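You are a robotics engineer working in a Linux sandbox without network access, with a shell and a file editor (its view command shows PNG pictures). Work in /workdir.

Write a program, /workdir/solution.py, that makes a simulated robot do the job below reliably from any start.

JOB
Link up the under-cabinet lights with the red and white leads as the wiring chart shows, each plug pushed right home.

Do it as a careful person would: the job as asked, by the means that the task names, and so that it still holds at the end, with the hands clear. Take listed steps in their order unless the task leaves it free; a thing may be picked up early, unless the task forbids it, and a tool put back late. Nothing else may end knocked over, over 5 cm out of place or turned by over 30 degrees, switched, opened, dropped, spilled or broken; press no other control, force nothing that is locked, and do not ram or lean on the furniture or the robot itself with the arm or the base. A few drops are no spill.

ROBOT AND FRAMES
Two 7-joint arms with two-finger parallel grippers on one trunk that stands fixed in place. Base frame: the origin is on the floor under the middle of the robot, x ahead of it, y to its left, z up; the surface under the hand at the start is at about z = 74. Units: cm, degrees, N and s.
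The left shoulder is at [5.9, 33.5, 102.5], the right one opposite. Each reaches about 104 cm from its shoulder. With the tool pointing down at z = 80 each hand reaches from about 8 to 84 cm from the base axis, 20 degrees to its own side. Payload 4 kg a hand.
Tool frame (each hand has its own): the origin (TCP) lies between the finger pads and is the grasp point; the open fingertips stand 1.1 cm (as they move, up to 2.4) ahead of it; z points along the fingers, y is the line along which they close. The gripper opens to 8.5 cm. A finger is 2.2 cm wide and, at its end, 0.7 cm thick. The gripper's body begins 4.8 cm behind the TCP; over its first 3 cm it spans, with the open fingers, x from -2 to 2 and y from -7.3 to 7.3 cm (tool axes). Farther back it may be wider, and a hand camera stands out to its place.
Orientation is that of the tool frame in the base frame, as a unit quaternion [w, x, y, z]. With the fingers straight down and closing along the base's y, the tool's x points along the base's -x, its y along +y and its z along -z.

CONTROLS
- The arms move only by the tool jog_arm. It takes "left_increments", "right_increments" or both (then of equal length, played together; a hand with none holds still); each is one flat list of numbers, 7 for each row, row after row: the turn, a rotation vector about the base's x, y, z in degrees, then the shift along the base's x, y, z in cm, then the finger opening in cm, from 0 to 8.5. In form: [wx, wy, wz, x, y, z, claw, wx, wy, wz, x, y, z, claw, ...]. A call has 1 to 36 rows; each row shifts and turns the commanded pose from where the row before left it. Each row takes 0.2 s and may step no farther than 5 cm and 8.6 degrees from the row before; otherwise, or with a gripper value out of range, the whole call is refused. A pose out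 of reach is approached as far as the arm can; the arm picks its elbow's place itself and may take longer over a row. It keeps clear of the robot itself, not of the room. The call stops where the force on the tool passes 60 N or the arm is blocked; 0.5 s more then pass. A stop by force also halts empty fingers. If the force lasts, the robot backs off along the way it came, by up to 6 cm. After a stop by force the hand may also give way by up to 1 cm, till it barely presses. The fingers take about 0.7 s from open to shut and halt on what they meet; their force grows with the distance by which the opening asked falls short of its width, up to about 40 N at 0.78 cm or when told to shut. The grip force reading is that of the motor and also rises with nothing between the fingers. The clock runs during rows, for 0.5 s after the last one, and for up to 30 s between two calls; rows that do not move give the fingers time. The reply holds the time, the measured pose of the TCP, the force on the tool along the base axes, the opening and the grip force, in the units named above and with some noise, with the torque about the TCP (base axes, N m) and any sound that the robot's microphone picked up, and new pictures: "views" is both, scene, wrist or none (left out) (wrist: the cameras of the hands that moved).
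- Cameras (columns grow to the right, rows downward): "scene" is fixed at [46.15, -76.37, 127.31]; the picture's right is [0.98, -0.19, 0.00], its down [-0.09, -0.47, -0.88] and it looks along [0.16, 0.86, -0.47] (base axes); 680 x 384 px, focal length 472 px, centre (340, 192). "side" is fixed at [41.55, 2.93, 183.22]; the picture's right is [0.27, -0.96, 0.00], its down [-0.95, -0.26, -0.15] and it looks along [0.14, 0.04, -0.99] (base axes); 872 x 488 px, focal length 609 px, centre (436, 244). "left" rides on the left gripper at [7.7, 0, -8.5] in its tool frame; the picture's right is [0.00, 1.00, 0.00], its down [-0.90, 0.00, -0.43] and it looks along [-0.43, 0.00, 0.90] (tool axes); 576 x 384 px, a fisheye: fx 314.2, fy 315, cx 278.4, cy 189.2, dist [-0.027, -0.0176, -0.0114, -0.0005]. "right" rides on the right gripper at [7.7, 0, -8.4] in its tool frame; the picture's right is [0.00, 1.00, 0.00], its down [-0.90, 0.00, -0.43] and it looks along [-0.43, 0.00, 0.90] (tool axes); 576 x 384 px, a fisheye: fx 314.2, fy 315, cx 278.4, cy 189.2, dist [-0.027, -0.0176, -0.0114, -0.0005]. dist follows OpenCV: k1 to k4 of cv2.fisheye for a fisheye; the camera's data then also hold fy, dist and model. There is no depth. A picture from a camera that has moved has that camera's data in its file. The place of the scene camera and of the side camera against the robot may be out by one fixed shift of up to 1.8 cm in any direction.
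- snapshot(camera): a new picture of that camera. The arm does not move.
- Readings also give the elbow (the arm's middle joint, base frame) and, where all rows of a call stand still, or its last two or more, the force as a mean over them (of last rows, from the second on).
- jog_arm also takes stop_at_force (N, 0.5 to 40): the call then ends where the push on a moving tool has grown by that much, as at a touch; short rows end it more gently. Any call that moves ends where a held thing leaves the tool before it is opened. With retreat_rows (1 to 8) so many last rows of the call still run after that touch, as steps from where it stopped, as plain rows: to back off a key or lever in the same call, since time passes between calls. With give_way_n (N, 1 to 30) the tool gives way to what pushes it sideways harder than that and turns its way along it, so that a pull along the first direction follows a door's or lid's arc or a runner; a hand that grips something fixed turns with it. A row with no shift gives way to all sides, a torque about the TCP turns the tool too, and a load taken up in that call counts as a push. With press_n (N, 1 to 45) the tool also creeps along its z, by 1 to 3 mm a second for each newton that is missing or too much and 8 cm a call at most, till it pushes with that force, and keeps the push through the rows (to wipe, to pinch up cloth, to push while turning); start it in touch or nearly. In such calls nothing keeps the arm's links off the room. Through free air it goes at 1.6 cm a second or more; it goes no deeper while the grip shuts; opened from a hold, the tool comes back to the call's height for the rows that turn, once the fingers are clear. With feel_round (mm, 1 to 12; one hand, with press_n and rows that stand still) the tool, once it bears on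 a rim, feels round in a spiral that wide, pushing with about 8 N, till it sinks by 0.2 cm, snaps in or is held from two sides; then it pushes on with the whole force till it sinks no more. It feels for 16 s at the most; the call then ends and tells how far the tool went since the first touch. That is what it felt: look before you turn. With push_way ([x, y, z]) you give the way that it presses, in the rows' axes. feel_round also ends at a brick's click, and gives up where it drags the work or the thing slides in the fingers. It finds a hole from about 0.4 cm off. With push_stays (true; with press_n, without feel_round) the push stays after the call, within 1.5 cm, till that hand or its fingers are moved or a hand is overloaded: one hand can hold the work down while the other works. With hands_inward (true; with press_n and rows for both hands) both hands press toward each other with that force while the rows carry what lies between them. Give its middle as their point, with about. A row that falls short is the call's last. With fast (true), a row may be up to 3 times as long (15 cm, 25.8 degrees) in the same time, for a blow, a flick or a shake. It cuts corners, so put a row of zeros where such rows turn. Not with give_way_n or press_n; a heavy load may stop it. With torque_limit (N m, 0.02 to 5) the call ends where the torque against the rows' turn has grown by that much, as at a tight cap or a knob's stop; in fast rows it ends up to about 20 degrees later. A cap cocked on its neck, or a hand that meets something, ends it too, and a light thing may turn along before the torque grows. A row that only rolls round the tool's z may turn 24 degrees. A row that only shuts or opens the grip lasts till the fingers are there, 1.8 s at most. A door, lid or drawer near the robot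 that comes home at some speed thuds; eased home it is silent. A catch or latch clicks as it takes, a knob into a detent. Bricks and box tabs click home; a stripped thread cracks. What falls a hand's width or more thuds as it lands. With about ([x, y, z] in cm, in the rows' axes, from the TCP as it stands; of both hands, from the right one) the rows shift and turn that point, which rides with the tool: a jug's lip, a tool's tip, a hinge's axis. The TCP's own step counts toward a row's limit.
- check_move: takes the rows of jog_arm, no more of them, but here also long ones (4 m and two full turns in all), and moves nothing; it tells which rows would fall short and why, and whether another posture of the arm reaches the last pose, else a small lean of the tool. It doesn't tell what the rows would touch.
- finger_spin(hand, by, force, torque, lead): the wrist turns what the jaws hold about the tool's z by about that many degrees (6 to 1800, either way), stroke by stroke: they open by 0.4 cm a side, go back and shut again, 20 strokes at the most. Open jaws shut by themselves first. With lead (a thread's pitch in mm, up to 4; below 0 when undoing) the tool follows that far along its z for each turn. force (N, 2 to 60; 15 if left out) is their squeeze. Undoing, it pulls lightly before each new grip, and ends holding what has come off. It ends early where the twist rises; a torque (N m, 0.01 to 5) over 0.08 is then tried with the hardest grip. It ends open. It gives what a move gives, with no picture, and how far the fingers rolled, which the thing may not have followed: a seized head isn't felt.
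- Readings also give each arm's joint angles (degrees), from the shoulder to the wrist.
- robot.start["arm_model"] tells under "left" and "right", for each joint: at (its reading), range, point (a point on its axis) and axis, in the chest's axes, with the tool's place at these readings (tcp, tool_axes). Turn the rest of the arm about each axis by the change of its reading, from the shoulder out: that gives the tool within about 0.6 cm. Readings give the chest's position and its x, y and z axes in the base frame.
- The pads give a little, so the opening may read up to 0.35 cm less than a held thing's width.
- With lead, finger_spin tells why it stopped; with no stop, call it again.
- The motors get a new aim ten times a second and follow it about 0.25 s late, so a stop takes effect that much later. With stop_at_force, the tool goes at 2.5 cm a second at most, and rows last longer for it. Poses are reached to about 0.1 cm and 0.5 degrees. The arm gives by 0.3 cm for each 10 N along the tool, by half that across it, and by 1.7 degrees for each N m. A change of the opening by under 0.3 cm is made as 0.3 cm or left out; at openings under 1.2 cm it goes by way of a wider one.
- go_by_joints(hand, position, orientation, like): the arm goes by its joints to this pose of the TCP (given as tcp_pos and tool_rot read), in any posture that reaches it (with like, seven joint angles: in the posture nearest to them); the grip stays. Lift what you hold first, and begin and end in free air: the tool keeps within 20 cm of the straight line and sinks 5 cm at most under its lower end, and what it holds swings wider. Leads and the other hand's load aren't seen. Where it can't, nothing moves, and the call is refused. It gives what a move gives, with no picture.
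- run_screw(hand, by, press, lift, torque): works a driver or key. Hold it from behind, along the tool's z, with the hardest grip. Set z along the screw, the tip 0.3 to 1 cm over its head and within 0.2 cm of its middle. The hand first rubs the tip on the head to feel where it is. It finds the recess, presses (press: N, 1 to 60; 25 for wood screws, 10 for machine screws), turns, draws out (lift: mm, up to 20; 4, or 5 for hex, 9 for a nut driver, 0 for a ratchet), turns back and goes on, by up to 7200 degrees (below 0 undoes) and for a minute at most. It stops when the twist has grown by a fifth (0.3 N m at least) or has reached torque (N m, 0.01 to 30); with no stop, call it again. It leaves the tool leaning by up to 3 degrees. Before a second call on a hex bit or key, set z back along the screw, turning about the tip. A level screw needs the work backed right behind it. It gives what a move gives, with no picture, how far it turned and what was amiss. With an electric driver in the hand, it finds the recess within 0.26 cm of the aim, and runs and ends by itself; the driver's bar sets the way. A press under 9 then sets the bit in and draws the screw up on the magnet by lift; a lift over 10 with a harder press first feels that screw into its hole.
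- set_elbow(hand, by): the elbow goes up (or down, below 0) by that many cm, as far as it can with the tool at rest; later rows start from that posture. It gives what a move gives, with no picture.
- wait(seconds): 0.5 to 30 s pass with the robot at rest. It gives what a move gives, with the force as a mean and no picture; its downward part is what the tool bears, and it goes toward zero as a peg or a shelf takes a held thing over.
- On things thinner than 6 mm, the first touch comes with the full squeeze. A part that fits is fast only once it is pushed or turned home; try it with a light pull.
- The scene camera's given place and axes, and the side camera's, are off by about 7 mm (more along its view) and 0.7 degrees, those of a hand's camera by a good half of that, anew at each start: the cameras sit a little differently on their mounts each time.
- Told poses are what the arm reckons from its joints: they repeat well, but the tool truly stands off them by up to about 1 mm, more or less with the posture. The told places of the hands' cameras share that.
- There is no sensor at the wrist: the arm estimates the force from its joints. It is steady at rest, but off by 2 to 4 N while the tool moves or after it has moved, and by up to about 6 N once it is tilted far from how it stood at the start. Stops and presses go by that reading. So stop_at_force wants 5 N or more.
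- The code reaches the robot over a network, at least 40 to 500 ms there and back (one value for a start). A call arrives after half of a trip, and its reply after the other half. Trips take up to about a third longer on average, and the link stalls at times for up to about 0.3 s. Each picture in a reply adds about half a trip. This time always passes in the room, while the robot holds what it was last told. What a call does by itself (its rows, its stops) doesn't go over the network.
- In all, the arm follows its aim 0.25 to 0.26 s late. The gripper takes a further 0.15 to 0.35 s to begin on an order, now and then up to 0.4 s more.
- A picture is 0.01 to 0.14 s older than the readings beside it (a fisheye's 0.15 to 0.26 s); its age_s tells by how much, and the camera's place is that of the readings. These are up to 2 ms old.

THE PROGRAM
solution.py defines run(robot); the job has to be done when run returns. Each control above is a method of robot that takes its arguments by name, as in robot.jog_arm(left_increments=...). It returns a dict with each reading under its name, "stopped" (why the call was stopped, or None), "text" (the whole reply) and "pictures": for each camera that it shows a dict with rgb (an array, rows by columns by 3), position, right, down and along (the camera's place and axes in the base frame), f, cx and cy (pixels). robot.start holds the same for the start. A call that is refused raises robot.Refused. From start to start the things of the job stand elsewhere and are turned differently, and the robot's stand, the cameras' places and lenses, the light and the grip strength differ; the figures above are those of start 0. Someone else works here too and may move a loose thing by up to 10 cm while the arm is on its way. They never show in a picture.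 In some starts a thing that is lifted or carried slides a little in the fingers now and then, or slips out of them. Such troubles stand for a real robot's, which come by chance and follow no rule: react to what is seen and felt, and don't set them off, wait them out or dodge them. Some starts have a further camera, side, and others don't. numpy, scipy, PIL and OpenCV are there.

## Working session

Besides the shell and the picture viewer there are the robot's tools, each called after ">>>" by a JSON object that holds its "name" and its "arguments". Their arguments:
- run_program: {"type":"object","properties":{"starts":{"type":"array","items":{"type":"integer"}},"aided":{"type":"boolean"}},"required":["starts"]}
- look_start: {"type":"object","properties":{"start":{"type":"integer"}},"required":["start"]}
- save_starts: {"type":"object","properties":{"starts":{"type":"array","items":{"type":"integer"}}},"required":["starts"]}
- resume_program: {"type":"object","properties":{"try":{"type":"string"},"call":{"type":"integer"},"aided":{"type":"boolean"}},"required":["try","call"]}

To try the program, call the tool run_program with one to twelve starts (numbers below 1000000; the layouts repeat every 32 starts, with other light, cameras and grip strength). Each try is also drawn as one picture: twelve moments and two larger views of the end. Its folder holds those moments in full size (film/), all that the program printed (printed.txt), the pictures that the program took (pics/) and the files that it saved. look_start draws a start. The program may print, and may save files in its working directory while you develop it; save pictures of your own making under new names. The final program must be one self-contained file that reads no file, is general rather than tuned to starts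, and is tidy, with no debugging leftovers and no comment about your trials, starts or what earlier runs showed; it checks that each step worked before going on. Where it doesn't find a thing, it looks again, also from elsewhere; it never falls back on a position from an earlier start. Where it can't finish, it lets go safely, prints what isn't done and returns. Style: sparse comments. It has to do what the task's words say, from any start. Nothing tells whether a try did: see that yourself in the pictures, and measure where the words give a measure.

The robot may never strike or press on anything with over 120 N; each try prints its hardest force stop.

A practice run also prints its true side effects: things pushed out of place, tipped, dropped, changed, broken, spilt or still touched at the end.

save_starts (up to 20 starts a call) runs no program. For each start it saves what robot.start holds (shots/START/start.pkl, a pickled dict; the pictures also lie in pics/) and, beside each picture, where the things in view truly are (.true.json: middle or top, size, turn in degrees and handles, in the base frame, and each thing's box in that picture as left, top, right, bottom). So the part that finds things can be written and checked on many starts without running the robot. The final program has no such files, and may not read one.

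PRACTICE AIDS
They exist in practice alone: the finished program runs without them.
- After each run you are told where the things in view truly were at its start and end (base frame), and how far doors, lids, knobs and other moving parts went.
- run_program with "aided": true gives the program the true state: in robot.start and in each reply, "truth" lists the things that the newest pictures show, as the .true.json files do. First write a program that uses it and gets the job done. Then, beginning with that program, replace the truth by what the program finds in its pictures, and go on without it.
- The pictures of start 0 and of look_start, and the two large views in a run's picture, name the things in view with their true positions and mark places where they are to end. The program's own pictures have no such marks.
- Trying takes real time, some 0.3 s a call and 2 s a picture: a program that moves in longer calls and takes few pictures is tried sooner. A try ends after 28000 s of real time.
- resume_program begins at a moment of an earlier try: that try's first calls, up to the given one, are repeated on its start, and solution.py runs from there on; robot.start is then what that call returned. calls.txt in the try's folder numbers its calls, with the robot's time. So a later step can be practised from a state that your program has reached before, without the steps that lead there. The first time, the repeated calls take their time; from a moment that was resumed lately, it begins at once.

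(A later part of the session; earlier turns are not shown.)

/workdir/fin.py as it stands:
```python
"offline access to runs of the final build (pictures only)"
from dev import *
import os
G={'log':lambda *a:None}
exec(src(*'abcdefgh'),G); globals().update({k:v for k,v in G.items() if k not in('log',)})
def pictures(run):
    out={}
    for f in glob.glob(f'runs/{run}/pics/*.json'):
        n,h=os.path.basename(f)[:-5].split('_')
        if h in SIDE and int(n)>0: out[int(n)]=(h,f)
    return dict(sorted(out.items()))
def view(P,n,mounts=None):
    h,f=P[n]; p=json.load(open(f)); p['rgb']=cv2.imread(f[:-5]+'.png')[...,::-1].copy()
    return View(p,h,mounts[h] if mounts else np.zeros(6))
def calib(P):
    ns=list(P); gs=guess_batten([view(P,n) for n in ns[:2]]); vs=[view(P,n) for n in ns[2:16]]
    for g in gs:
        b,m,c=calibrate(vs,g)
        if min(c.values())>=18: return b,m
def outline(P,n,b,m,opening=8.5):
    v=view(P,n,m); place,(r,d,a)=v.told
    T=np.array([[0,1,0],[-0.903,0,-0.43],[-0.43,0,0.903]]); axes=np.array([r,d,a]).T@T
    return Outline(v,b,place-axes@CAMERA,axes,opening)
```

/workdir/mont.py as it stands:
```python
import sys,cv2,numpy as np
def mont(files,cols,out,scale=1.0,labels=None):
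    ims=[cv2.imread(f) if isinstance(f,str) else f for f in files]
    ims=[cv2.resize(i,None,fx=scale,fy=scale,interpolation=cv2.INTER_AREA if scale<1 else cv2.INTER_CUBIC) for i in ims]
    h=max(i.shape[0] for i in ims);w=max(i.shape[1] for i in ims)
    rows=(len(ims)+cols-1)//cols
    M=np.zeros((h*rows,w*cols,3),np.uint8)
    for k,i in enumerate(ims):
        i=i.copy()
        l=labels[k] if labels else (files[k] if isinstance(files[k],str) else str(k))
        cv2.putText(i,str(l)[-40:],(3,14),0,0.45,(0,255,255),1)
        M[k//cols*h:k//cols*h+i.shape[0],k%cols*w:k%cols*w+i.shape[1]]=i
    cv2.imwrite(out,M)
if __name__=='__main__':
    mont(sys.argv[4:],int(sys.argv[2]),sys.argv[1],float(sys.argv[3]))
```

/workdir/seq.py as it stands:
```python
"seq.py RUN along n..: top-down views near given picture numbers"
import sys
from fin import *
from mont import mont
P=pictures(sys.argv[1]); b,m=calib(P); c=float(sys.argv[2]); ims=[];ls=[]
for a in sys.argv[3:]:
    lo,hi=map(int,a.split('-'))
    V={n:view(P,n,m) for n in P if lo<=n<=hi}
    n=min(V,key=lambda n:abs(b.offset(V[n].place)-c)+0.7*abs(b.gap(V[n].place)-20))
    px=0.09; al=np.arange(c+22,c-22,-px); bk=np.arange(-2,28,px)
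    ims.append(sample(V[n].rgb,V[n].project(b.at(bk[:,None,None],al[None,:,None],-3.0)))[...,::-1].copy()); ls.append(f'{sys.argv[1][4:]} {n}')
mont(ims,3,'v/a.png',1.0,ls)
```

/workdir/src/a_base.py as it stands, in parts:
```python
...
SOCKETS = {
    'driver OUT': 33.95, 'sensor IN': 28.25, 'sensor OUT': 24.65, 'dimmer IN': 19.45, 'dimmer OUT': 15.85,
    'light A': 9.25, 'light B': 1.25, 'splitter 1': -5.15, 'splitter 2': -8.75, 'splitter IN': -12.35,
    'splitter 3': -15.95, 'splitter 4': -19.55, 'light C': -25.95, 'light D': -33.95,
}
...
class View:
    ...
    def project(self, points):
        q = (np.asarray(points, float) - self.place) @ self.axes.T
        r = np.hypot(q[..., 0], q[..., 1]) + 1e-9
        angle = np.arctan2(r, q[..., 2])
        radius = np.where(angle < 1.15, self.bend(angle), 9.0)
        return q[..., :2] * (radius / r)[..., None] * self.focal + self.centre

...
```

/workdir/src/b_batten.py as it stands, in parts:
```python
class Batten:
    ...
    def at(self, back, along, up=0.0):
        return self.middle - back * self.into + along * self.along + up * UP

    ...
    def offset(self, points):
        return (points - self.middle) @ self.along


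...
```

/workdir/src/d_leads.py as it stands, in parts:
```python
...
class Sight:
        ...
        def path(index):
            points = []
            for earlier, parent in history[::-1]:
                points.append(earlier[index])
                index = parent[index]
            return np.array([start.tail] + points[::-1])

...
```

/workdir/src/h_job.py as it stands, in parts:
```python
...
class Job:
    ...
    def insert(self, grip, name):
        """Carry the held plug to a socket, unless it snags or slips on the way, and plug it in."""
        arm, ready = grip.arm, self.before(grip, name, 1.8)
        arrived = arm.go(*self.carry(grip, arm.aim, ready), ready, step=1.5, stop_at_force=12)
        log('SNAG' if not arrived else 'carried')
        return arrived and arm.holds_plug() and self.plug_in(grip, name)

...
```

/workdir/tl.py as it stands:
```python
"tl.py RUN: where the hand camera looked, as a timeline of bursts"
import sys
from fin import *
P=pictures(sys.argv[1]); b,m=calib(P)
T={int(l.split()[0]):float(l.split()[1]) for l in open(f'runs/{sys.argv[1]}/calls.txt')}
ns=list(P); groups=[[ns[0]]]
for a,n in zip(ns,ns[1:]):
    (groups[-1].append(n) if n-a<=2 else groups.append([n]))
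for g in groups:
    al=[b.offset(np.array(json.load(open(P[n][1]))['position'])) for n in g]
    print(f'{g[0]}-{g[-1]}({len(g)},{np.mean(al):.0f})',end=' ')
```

```bash
cd /workdir && cat > /tmp/c267.py <<'EOF'
import sys; sys.path.insert(0,'/workdir')
from fin import *
from mont import mont
P=pictures('034_start267'); b,m=calib(P); ns=list(P)[-38:-23]
V={n:view(P,n,m) for n in ns}
t=b.at(2,SOCKETS['dimmer OUT'],0)
best=sorted(V,key=lambda n:abs(b.offset(V[n].place)-SOCKETS['dimmer OUT']))[:3]
ims=[]
for n in sorted(best):
    u,v=V[n].project(t).astype(int)
    im=V[n].rgb[max(v-60,0):v+60,max(u-80,0):u+80,::-1]
    ims.append(cv2.resize(im,(480,360),interpolation=cv2.INTER_CUBIC))
mont(ims,3,'v/b.png',1.0,[str(n) for n in sorted(best)])
EOF
python /tmp/c267.py; python seq.py 034_start267 -5 313-335 343-363 378-399 446-467 521-544 563-602; sed -n '1,3p' runs/034_start267/calls.txt; for s in 262 263 264 265 266 267 268 269 270 271; do echo $s $(wc -l < runs/034_start$s/calls.txt) $(cat runs/034_start$s/printed.txt | head -3); done
```

```text
1 2.5 s jog_arm
2 5.3 s jog_arm
3 9.5 s jog_arm
262 523 All seven leads are plugged in as the chart shows.
263 579 All seven leads are plugged in as the chart shows.
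264 467 All seven leads are plugged in as the chart shows.
265 432 All seven leads are plugged in as the chart shows.
266 493 All seven leads are plugged in as the chart shows.
267 854 All seven leads are plugged in as the chart shows.
268 486 All seven leads are plugged in as the chart shows.
269 426 All seven leads are plugged in as the chart shows.
270 467 All seven leads are plugged in as the chart shows.
271 555 All seven leads are plugged in as the chart shows.
```

View /workdir/v/b.png

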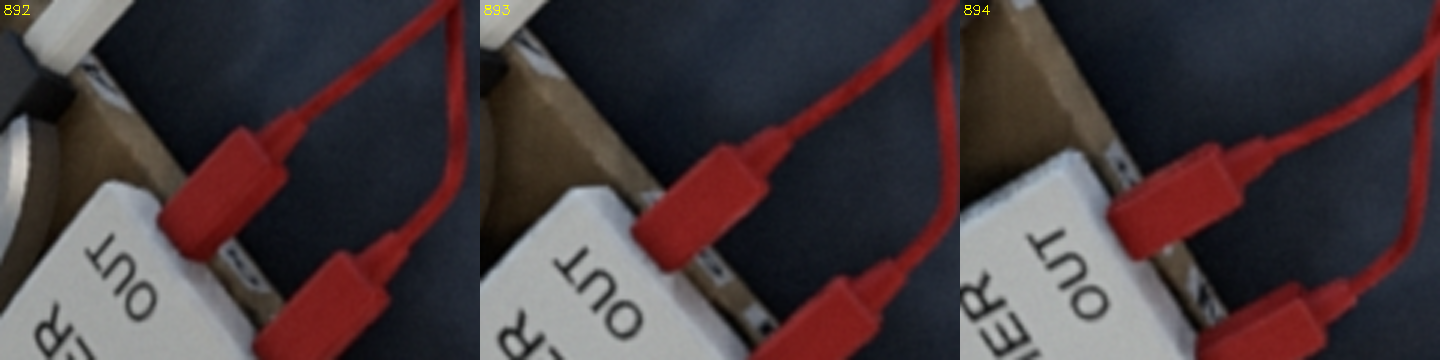

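View /workdir/v/a.png

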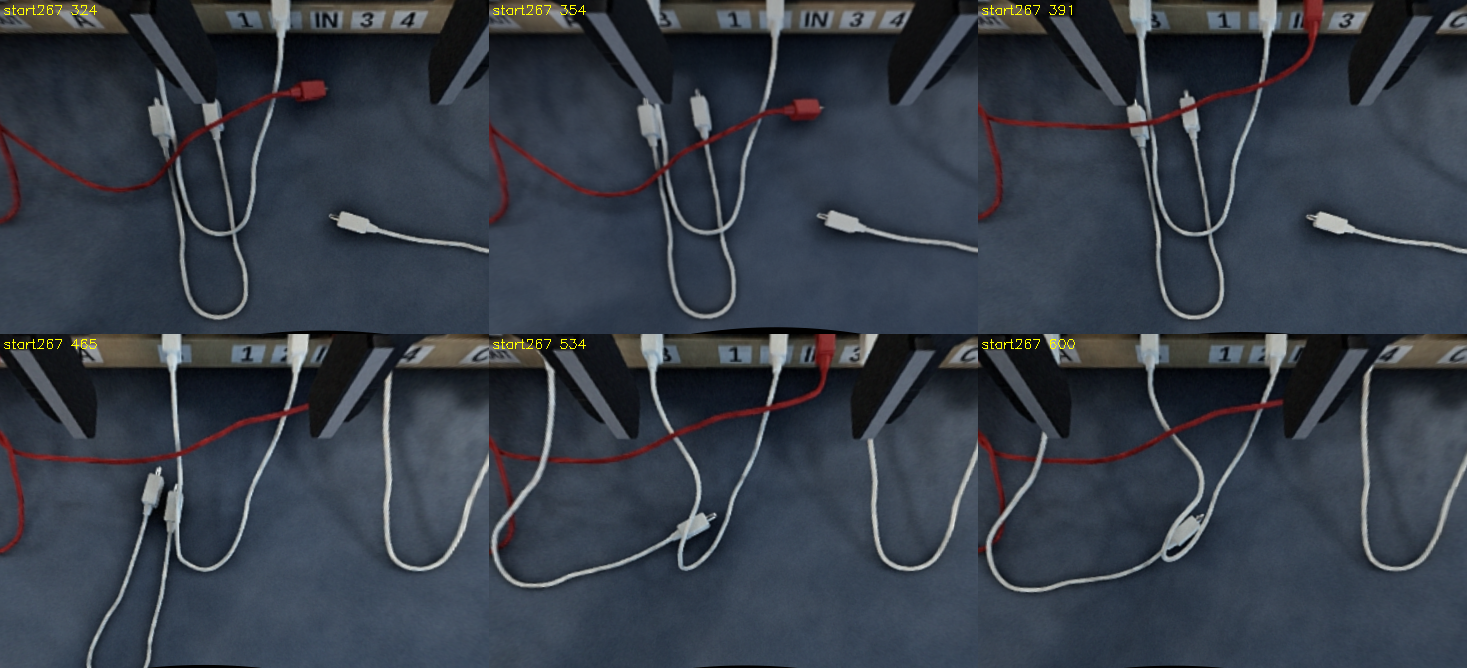

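```bash
cd /workdir && for s in 262 263 264 265 266 268 269 270 271; do echo "== $s"; python tl.py 034_start$s; echo; done
```

```text
== 262
1-2(2,4) 5-14(7,19) 17-26(7,-16) 29-40(9,35) 43-61(14,-22) 64-71(6,36) 87-108(17,31) 124-128(5,21) 131-131(1,29) 146-159(13,18) 162-162(1,25) 177-184(6,-2) 198-210(12,-16) 213-218(5,2) 221-221(1,1) 235-241(6,-8) 257-276(18,-14) 290-294(5,-15) 297-297(1,-14) 311-325(14,-23) 340-347(6,15) 361-385(22,12) 393-406(13,12) 409-409(1,12) 423-429(6,-32) 443-457(14,-30) 472-495(21,-1) 506-529(21,-10) 540-582(38,-0) 
== 263
1-2(2,4) 5-14(7,19) 17-26(7,-16) 29-41(9,35) 44-63(14,-22) 66-73(6,26) 89-110(17,23) 127-134(6,-22) 149-170(18,-16) 185-192(6,35) 206-225(17,29) 240-247(6,-3) 261-268(8,-5) 271-295(23,0) 298-305(6,3) 319-336(15,-24) 345-387(37,-3) 396-403(6,14) 416-455(36,4) 458-458(1,16) 473-479(6,-11) 493-511(17,-10) 522-539(16,-13) 552-558(6,-28) 572-586(14,-27) 601-616(15,-0) 619-642(23,0) 
== 264
4-5(2,-1) 8-17(7,19) 20-62(30,-4) 65-72(6,-4) 90-113(19,-11) 129-137(6,1) 152-166(13,-14) 169-174(5,6) 189-195(6,12) 211-235(21,13) 249-256(6,24) 270-286(15,28) 300-306(6,34) 320-335(14,35) 350-356(6,-19) 370-382(13,-24) 385-385(1,-18) 398-402(5,-33) 405-405(1,-31) 418-433(14,-30) 446-470(21,-7) 481-522(38,0) 
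== 265
1-2(2,-11) 5-13(7,20) 16-36(15,-27) 39-68(21,20) 84-104(16,25) 120-127(6,35) 142-160(16,30) 175-179(5,5) 182-182(1,4) 196-200(5,10) 203-211(9,-28) 214-218(5,2) 221-221(1,-1) 236-241(5,-8) 244-244(1,-13) 258-282(19,-16) 297-303(6,14) 317-332(14,10) 347-353(6,-22) 367-383(15,-24) 396-403(6,-33) 417-432(15,-32) 446-461(15,0) 464-487(23,-0) 
== 266
1-2(2,-1) 5-13(7,20) 16-39(17,-26) 42-58(13,25) 62-69(6,-20) 87-89(3,18) 92-111(16,-17) 127-135(6,2) 150-164(13,-9) 167-174(6,-3) 190-194(5,30) 197-197(1,30) 211-228(16,23) 243-260(15,21) 268-275(6,24) 289-305(15,23) 319-325(6,7) 339-361(19,-2) 375-381(6,14) 395-410(14,11) 426-432(6,-30) 446-460(14,-28) 474-497(21,10) 508-549(38,-0) 
== 268
1-2(2,-1) 5-13(7,20) 16-38(17,-25) 41-57(13,25) 61-68(6,-5) 86-88(3,15) 91-111(17,-17) 127-135(6,1) 150-164(13,-16) 167-173(6,5) 188-192(5,18) 195-195(1,18) 209-225(16,23) 228-228(1,13) 242-246(5,25) 249-249(1,27) 263-279(15,30) 293-299(6,42) 313-337(22,36) 347-388(37,14) 403-409(6,-21) 423-436(14,-23) 439-439(1,-24) 452-458(6,-31) 472-487(14,-31) 500-542(38,0) 
== 269
1-2(2,-1) 5-13(7,28) 16-39(17,-22) 42-68(19,20) 85-87(3,15) 90-102(11,-21) 105-109(5,4) 112-112(1,10) 128-135(6,-7) 151-151(1,12) 154-173(17,-16) 188-195(6,18) 209-227(16,21) 241-245(5,27) 248-248(1,29) 262-278(15,30) 292-298(6,34) 312-327(14,35) 342-348(6,-26) 362-374(13,-26) 377-377(1,-20) 390-394(5,-35) 397-397(1,-36) 410-425(14,-32) 439-480(38,-0) 
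== 270
1-2(2,-1) 5-13(7,20) 16-39(17,-25) 42-68(19,24) 85-104(16,25) 120-127(6,32) 142-158(15,28) 161-161(1,34) 176-183(6,-25) 199-220(18,-17) 235-235(1,10) 238-243(5,-5) 258-272(13,-15) 275-280(5,4) 295-299(5,-8) 302-302(1,-10) 317-337(18,-14) 352-358(6,15) 372-396(22,12) 405-419(14,12) 434-440(6,-32) 454-468(14,-29) 483-525(38,-0) 
== 271
1-2(2,-1) 5-14(7,20) 17-41(17,-26) 44-63(14,24) 66-72(5,-3) 90-104(12,-15) 107-111(5,4) 114-114(1,6) 130-137(6,-8) 153-193(35,-6) 196-202(6,-12) 218-224(6,12) 240-259(18,11) 262-262(1,6) 276-282(6,30) 296-311(14,27) 325-331(6,21) 345-360(14,24) 375-381(6,-23) 395-409(14,-23) 423-429(6,-33) 443-467(22,-29) 475-490(14,-25) 504-509(6,-27) 512-529(15,11) 541-563(21,8) 575-616(38,-0) 
```

```bash
cd /workdir && grep -nE 'open\(|pickle|imwrite|np\.save|np\.load|truth|import os|sleep' solution.py; echo ---; grep -n '#' solution.py; echo ---; grep -n 'print(' solution.py; echo ---; cat src/g_plan.py
```

```text
---
12:# Sockets from left to right, with their distance along the batten from its middle (cm).
246:        # A white plug in deep shadow stands out only along its edges; fill it in.
283:# Balls that fill a plug and the start of its cord: x towards the barrel, y, z, radius.
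519:# Joint angles of either arm, with the elbow up and out, that leave it room to move over the table.
769:# What it costs to pair two plugs whose cord is not traced. In the last check that weighs less: a kinked cord is
770:# easily lost, and only a cleanly traced one is reason to unplug.
861:# Camera stations for a survey: distance before the batten, height over the table, tilt.
864:# The length of cord that a turn back takes up; a tighter one springs open and flings the plug.
876:    # Getting about
912:    # Looking
1053:        # A red plug shows a little larger than a white one, and plugs side by side share the cameras' error.
1079:    # Handling
1104:        # A plug that rests on an edge is held across its corners, and its middle is as much higher as it is wider.
---
619:            print('The', self.hand, 'arm could not change its posture:', refusal)
1382:            print('The batten with the sockets was not found.')
1403:        print('A move was refused:', refusal)
1407:        print('All seven leads are plugged in as the chart shows.')
1409:        print('Not done: the right plug is not home in', ', '.join(amiss))
1411:        print('Not done: every socket has a plug, but the last check of them was not passed.')
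---


CHART = (('red', 'driver OUT', 'sensor IN'), ('red', 'sensor OUT', 'dimmer IN'), ('red', 'dimmer OUT', 'splitter IN'),
         ('white', 'splitter 1', 'light A'), ('white', 'splitter 2', 'light B'),
         ('white', 'splitter 3', 'light C'), ('white', 'splitter 4', 'light D'))
COLOUR = {name: colour for colour, *names in CHART for name in names}
OTHER_END = {a: b for _, *names in CHART for a, b in (names, names[::-1])}
# What it costs to pair two plugs whose cord is not traced. In the last check that weighs less: a kinked cord is
# easily lost, and only a cleanly traced one is reason to unplug.
UNTRACED, UNTRACED_AT_LAST = 75.0, 45.0


def seated_plug(batten, name):
    return Plug(COLOUR[name], batten.at(PLUG_LENGTH / 2, SOCKETS[name]), turn('z', batten.yaw), name)


def likely_cord(a, b):
    """Roughly how a cord lies between two plugs."""
    t = np.linspace(0, 1, 50)[:, None]
    for handle in np.arange(26, 1, -1.5):
        first, second = a.tail - handle * heading(a.yaw), b.tail - handle * heading(b.yaw)
        curve = (1 - t) ** 3 * a.tail + 3 * t * (1 - t) * ((1 - t) * first + t * second) + t ** 3 * b.tail
        if length(np.diff(curve, axis=0)).sum() < CORD_LENGTH:
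            break
    return curve


def cover(cord, plug):
    """From 0 to 1: how far a cord lies in the way of taking a plug."""
    return float(np.clip((3.3 - length((cord - plug.centre)[:, :2]).min()) / 1.8, 0, 1))


def matchings(items):
    if not items:
        yield []
    for other in items[1:]:
        for rest in matchings([item for item in items[1:] if item is not other]):
            yield [(items[0], other)] + rest


def pair_up(ends, sight, others, untraced=UNTRACED):
    """Set mate, cord and trust of each end from the cords traced now and from what was known before."""
    if len(ends) % 2:
        ends = ends + [Plug(None, np.zeros(3), np.eye(3))]
    traces = {end: sight.trace(end, [e for e in ends if e is not end], others) for end in ends}
    costs = {}
    for a, b in itertools.combinations(ends, 2):
        traced = min(traces[a].get(b, (untraced,))[0], traces[b].get(a, (untraced,))[0], untraced)
        side_by_side = abs(length(a.centre - b.centre) - 4.8) < 1.2 and a.way @ b.way > 0.95
        costs[a, b] = traced - (min(a.trust, b.trust, 12) if a.mate is b else 3 * (side_by_side and a.mate is b.mate))
        log('  trace', a.centre[:2], b.centre[:2], traced, costs[a, b]) if traced < UNTRACED or a.mate is b else None
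    ranked = sorted(((sum(costs[pair] for pair in pairs), pairs) for pairs in matchings(ends)), key=lambda m: m[0])
    for pair in ranked[0][1]:
        margin = next((cost for cost, pairs in ranked if pair not in pairs), np.inf) - ranked[0][0]
        for a, b in (pair, pair[::-1]):
            a.mate, a.trust = b, margin
            out, back = traces[a].get(b, (np.inf,)), traces[b].get(a, (np.inf,))
            if min(out[0], back[0]) < UNTRACED:
                a.cord = out[1] if out[0] < back[0] + 10 else back[1][::-1]
            else:
                a.cord = traces[a].get(None, (0, None))[1]


def next_lead(loose, seated, batten):
    """The plug to take next and its socket, such that finished loops cover few of the plugs that are still loose."""
    leads = [(a, a.mate) for i, a in enumerate(loose) if a.mate in loose[i + 1:]]
    homes = {name: seated_plug(batten, name) for name in SOCKETS}
    loops = {link: likely_cord(homes[link[1]], homes[link[2]]) for link in CHART}
    covers = {(link, lead): sum(cover(loops[link], plug) for plug in lead) for link in CHART for lead in leads}

    def effort(plug, name):
        sides = np.array([plug.centre[1], homes[name].centre[1]])
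        across = sides.min() < -11 and sides.max() > 11
        return (length(plug.centre - homes[name].centre) / 22) ** 2 + 0.6 * across + max(plug.nudges + plug.drags - 1, 0)

    @functools.cache
    def opening(link, lead):
        options = []
        for (first, second), (name, other) in itertools.product((lead, lead[::-1]), (link[1:], link[:0:-1])):
            crossed = (first.centre - second.centre) @ batten.along * (SOCKETS[name] - SOCKETS[other]) < 0
            cost = effort(first, name) + effort(second, other) + 0.2 * effort(first, name) + 0.5 * crossed
            options.append((cost + cover(likely_cord(homes[name], second)[:30], second), first, name))
        return min(options, key=lambda option: option[0])

    @functools.cache
    def best(links, leads):
        options = [(0.0, None, None)] if not links or not leads else []
        for link, lead in itertools.product(links, leads):
            if link[0] == lead[0].colour:
                cost, plug, name = opening(link, lead)
                rest = tuple(other for other in leads if other is not lead)
                cost += sum(covers[link, other] for other in rest)
                cost += 0.4 * sum(cover(other[0].cord, p) for other in rest if other[0].cord is not None for p in lead)
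                options.append((cost + best(tuple(k for k in links if k is not link), rest)[0], plug, name))
        return min(options, key=lambda option: option[0], default=(99.0, None, None))

    return best(tuple(link for link in CHART if not set(link[1:]) & set(seated)), tuple(leads))[1:]
```

```bash
cd /workdir && python seq.py 034_start263 0 271-295 345-387 416-455 && cp v/a.png /tmp/s1.png && python seq.py 034_start268 28 263-279 313-337 347-388 && cp v/a.png /tmp/s2.png && python seq.py 034_start271 -22 395-409 443-467 475-490 && cp v/a.png /tmp/s3.png && python seq.py 034_start271 3 17-63 153-193 541-563 && cp v/a.png /tmp/s4.png && python -c "
import cv2,numpy as np
ims=[cv2.imread(f'/tmp/s{i}.png') for i in (1,2,3,4)]
w=min(i.shape[1] for i in ims)
cv2.imwrite('v/c.png',np.vstack([i[:,:w] for i in ims]))"
```

```text
(no output)
```

View /workdir/v/c.png

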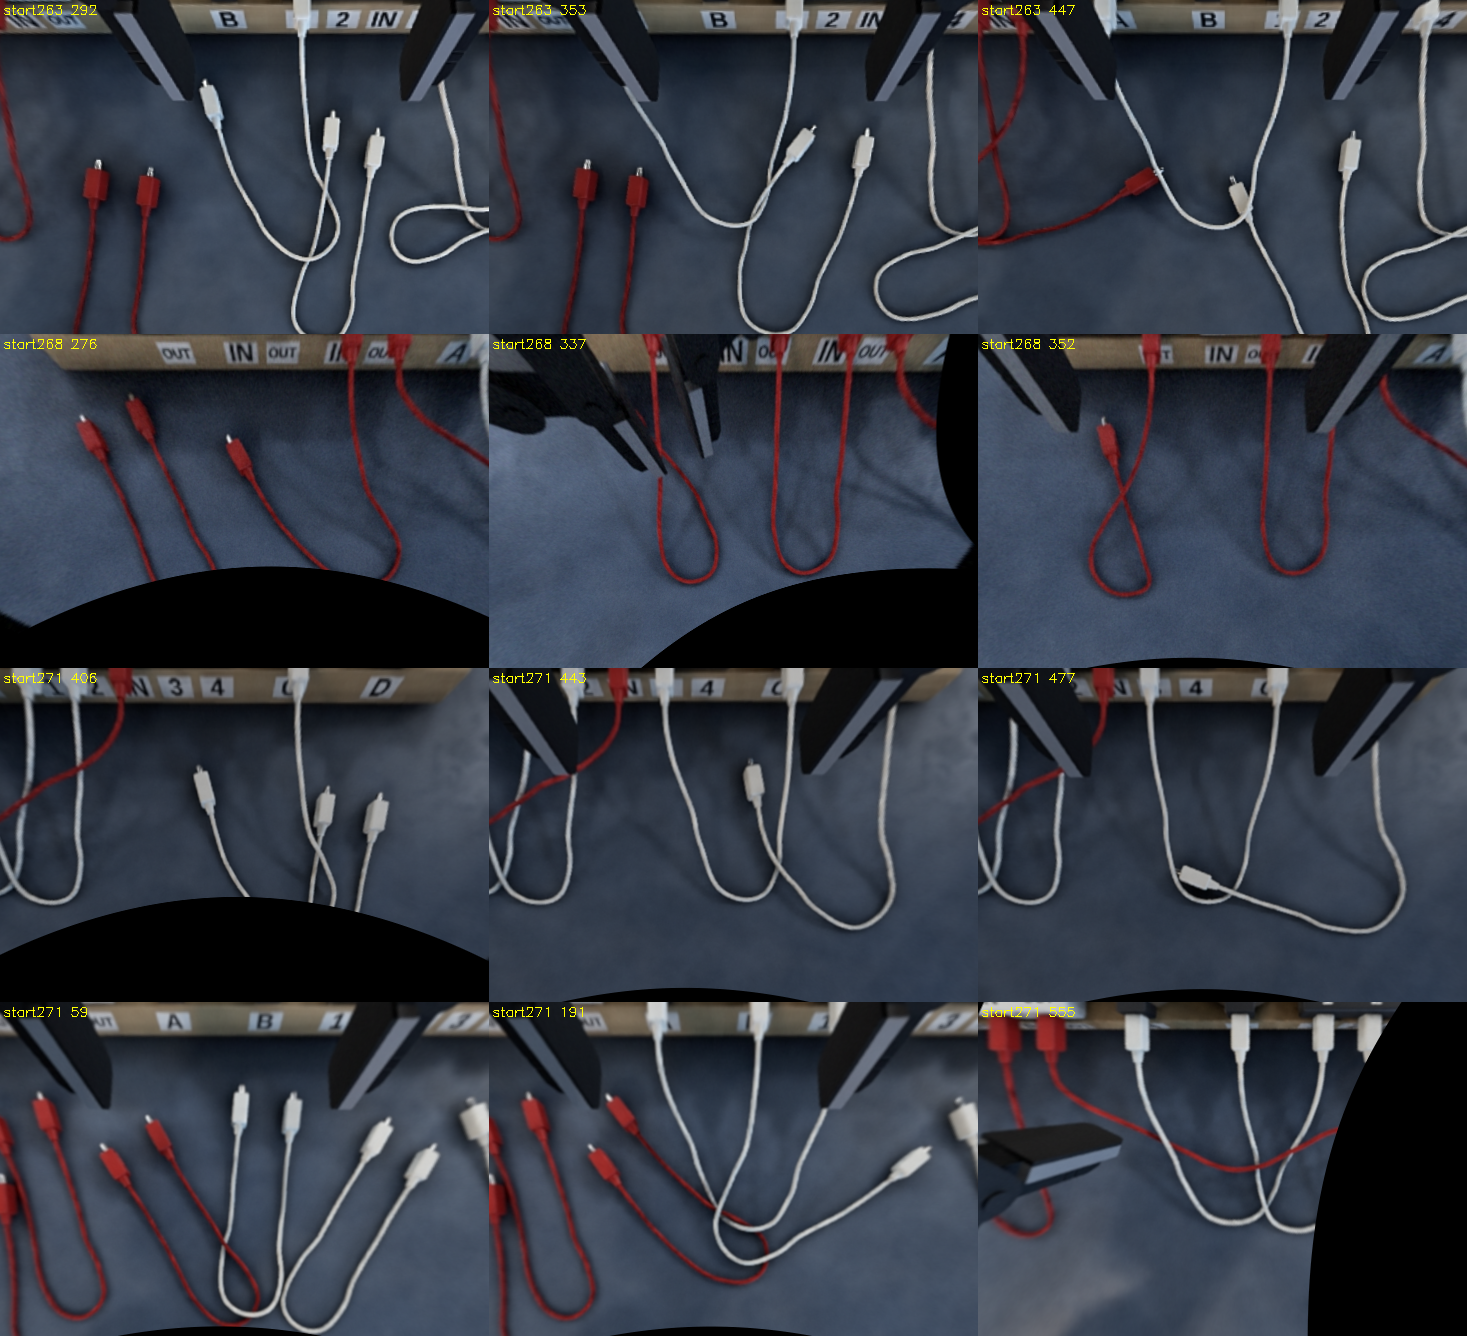

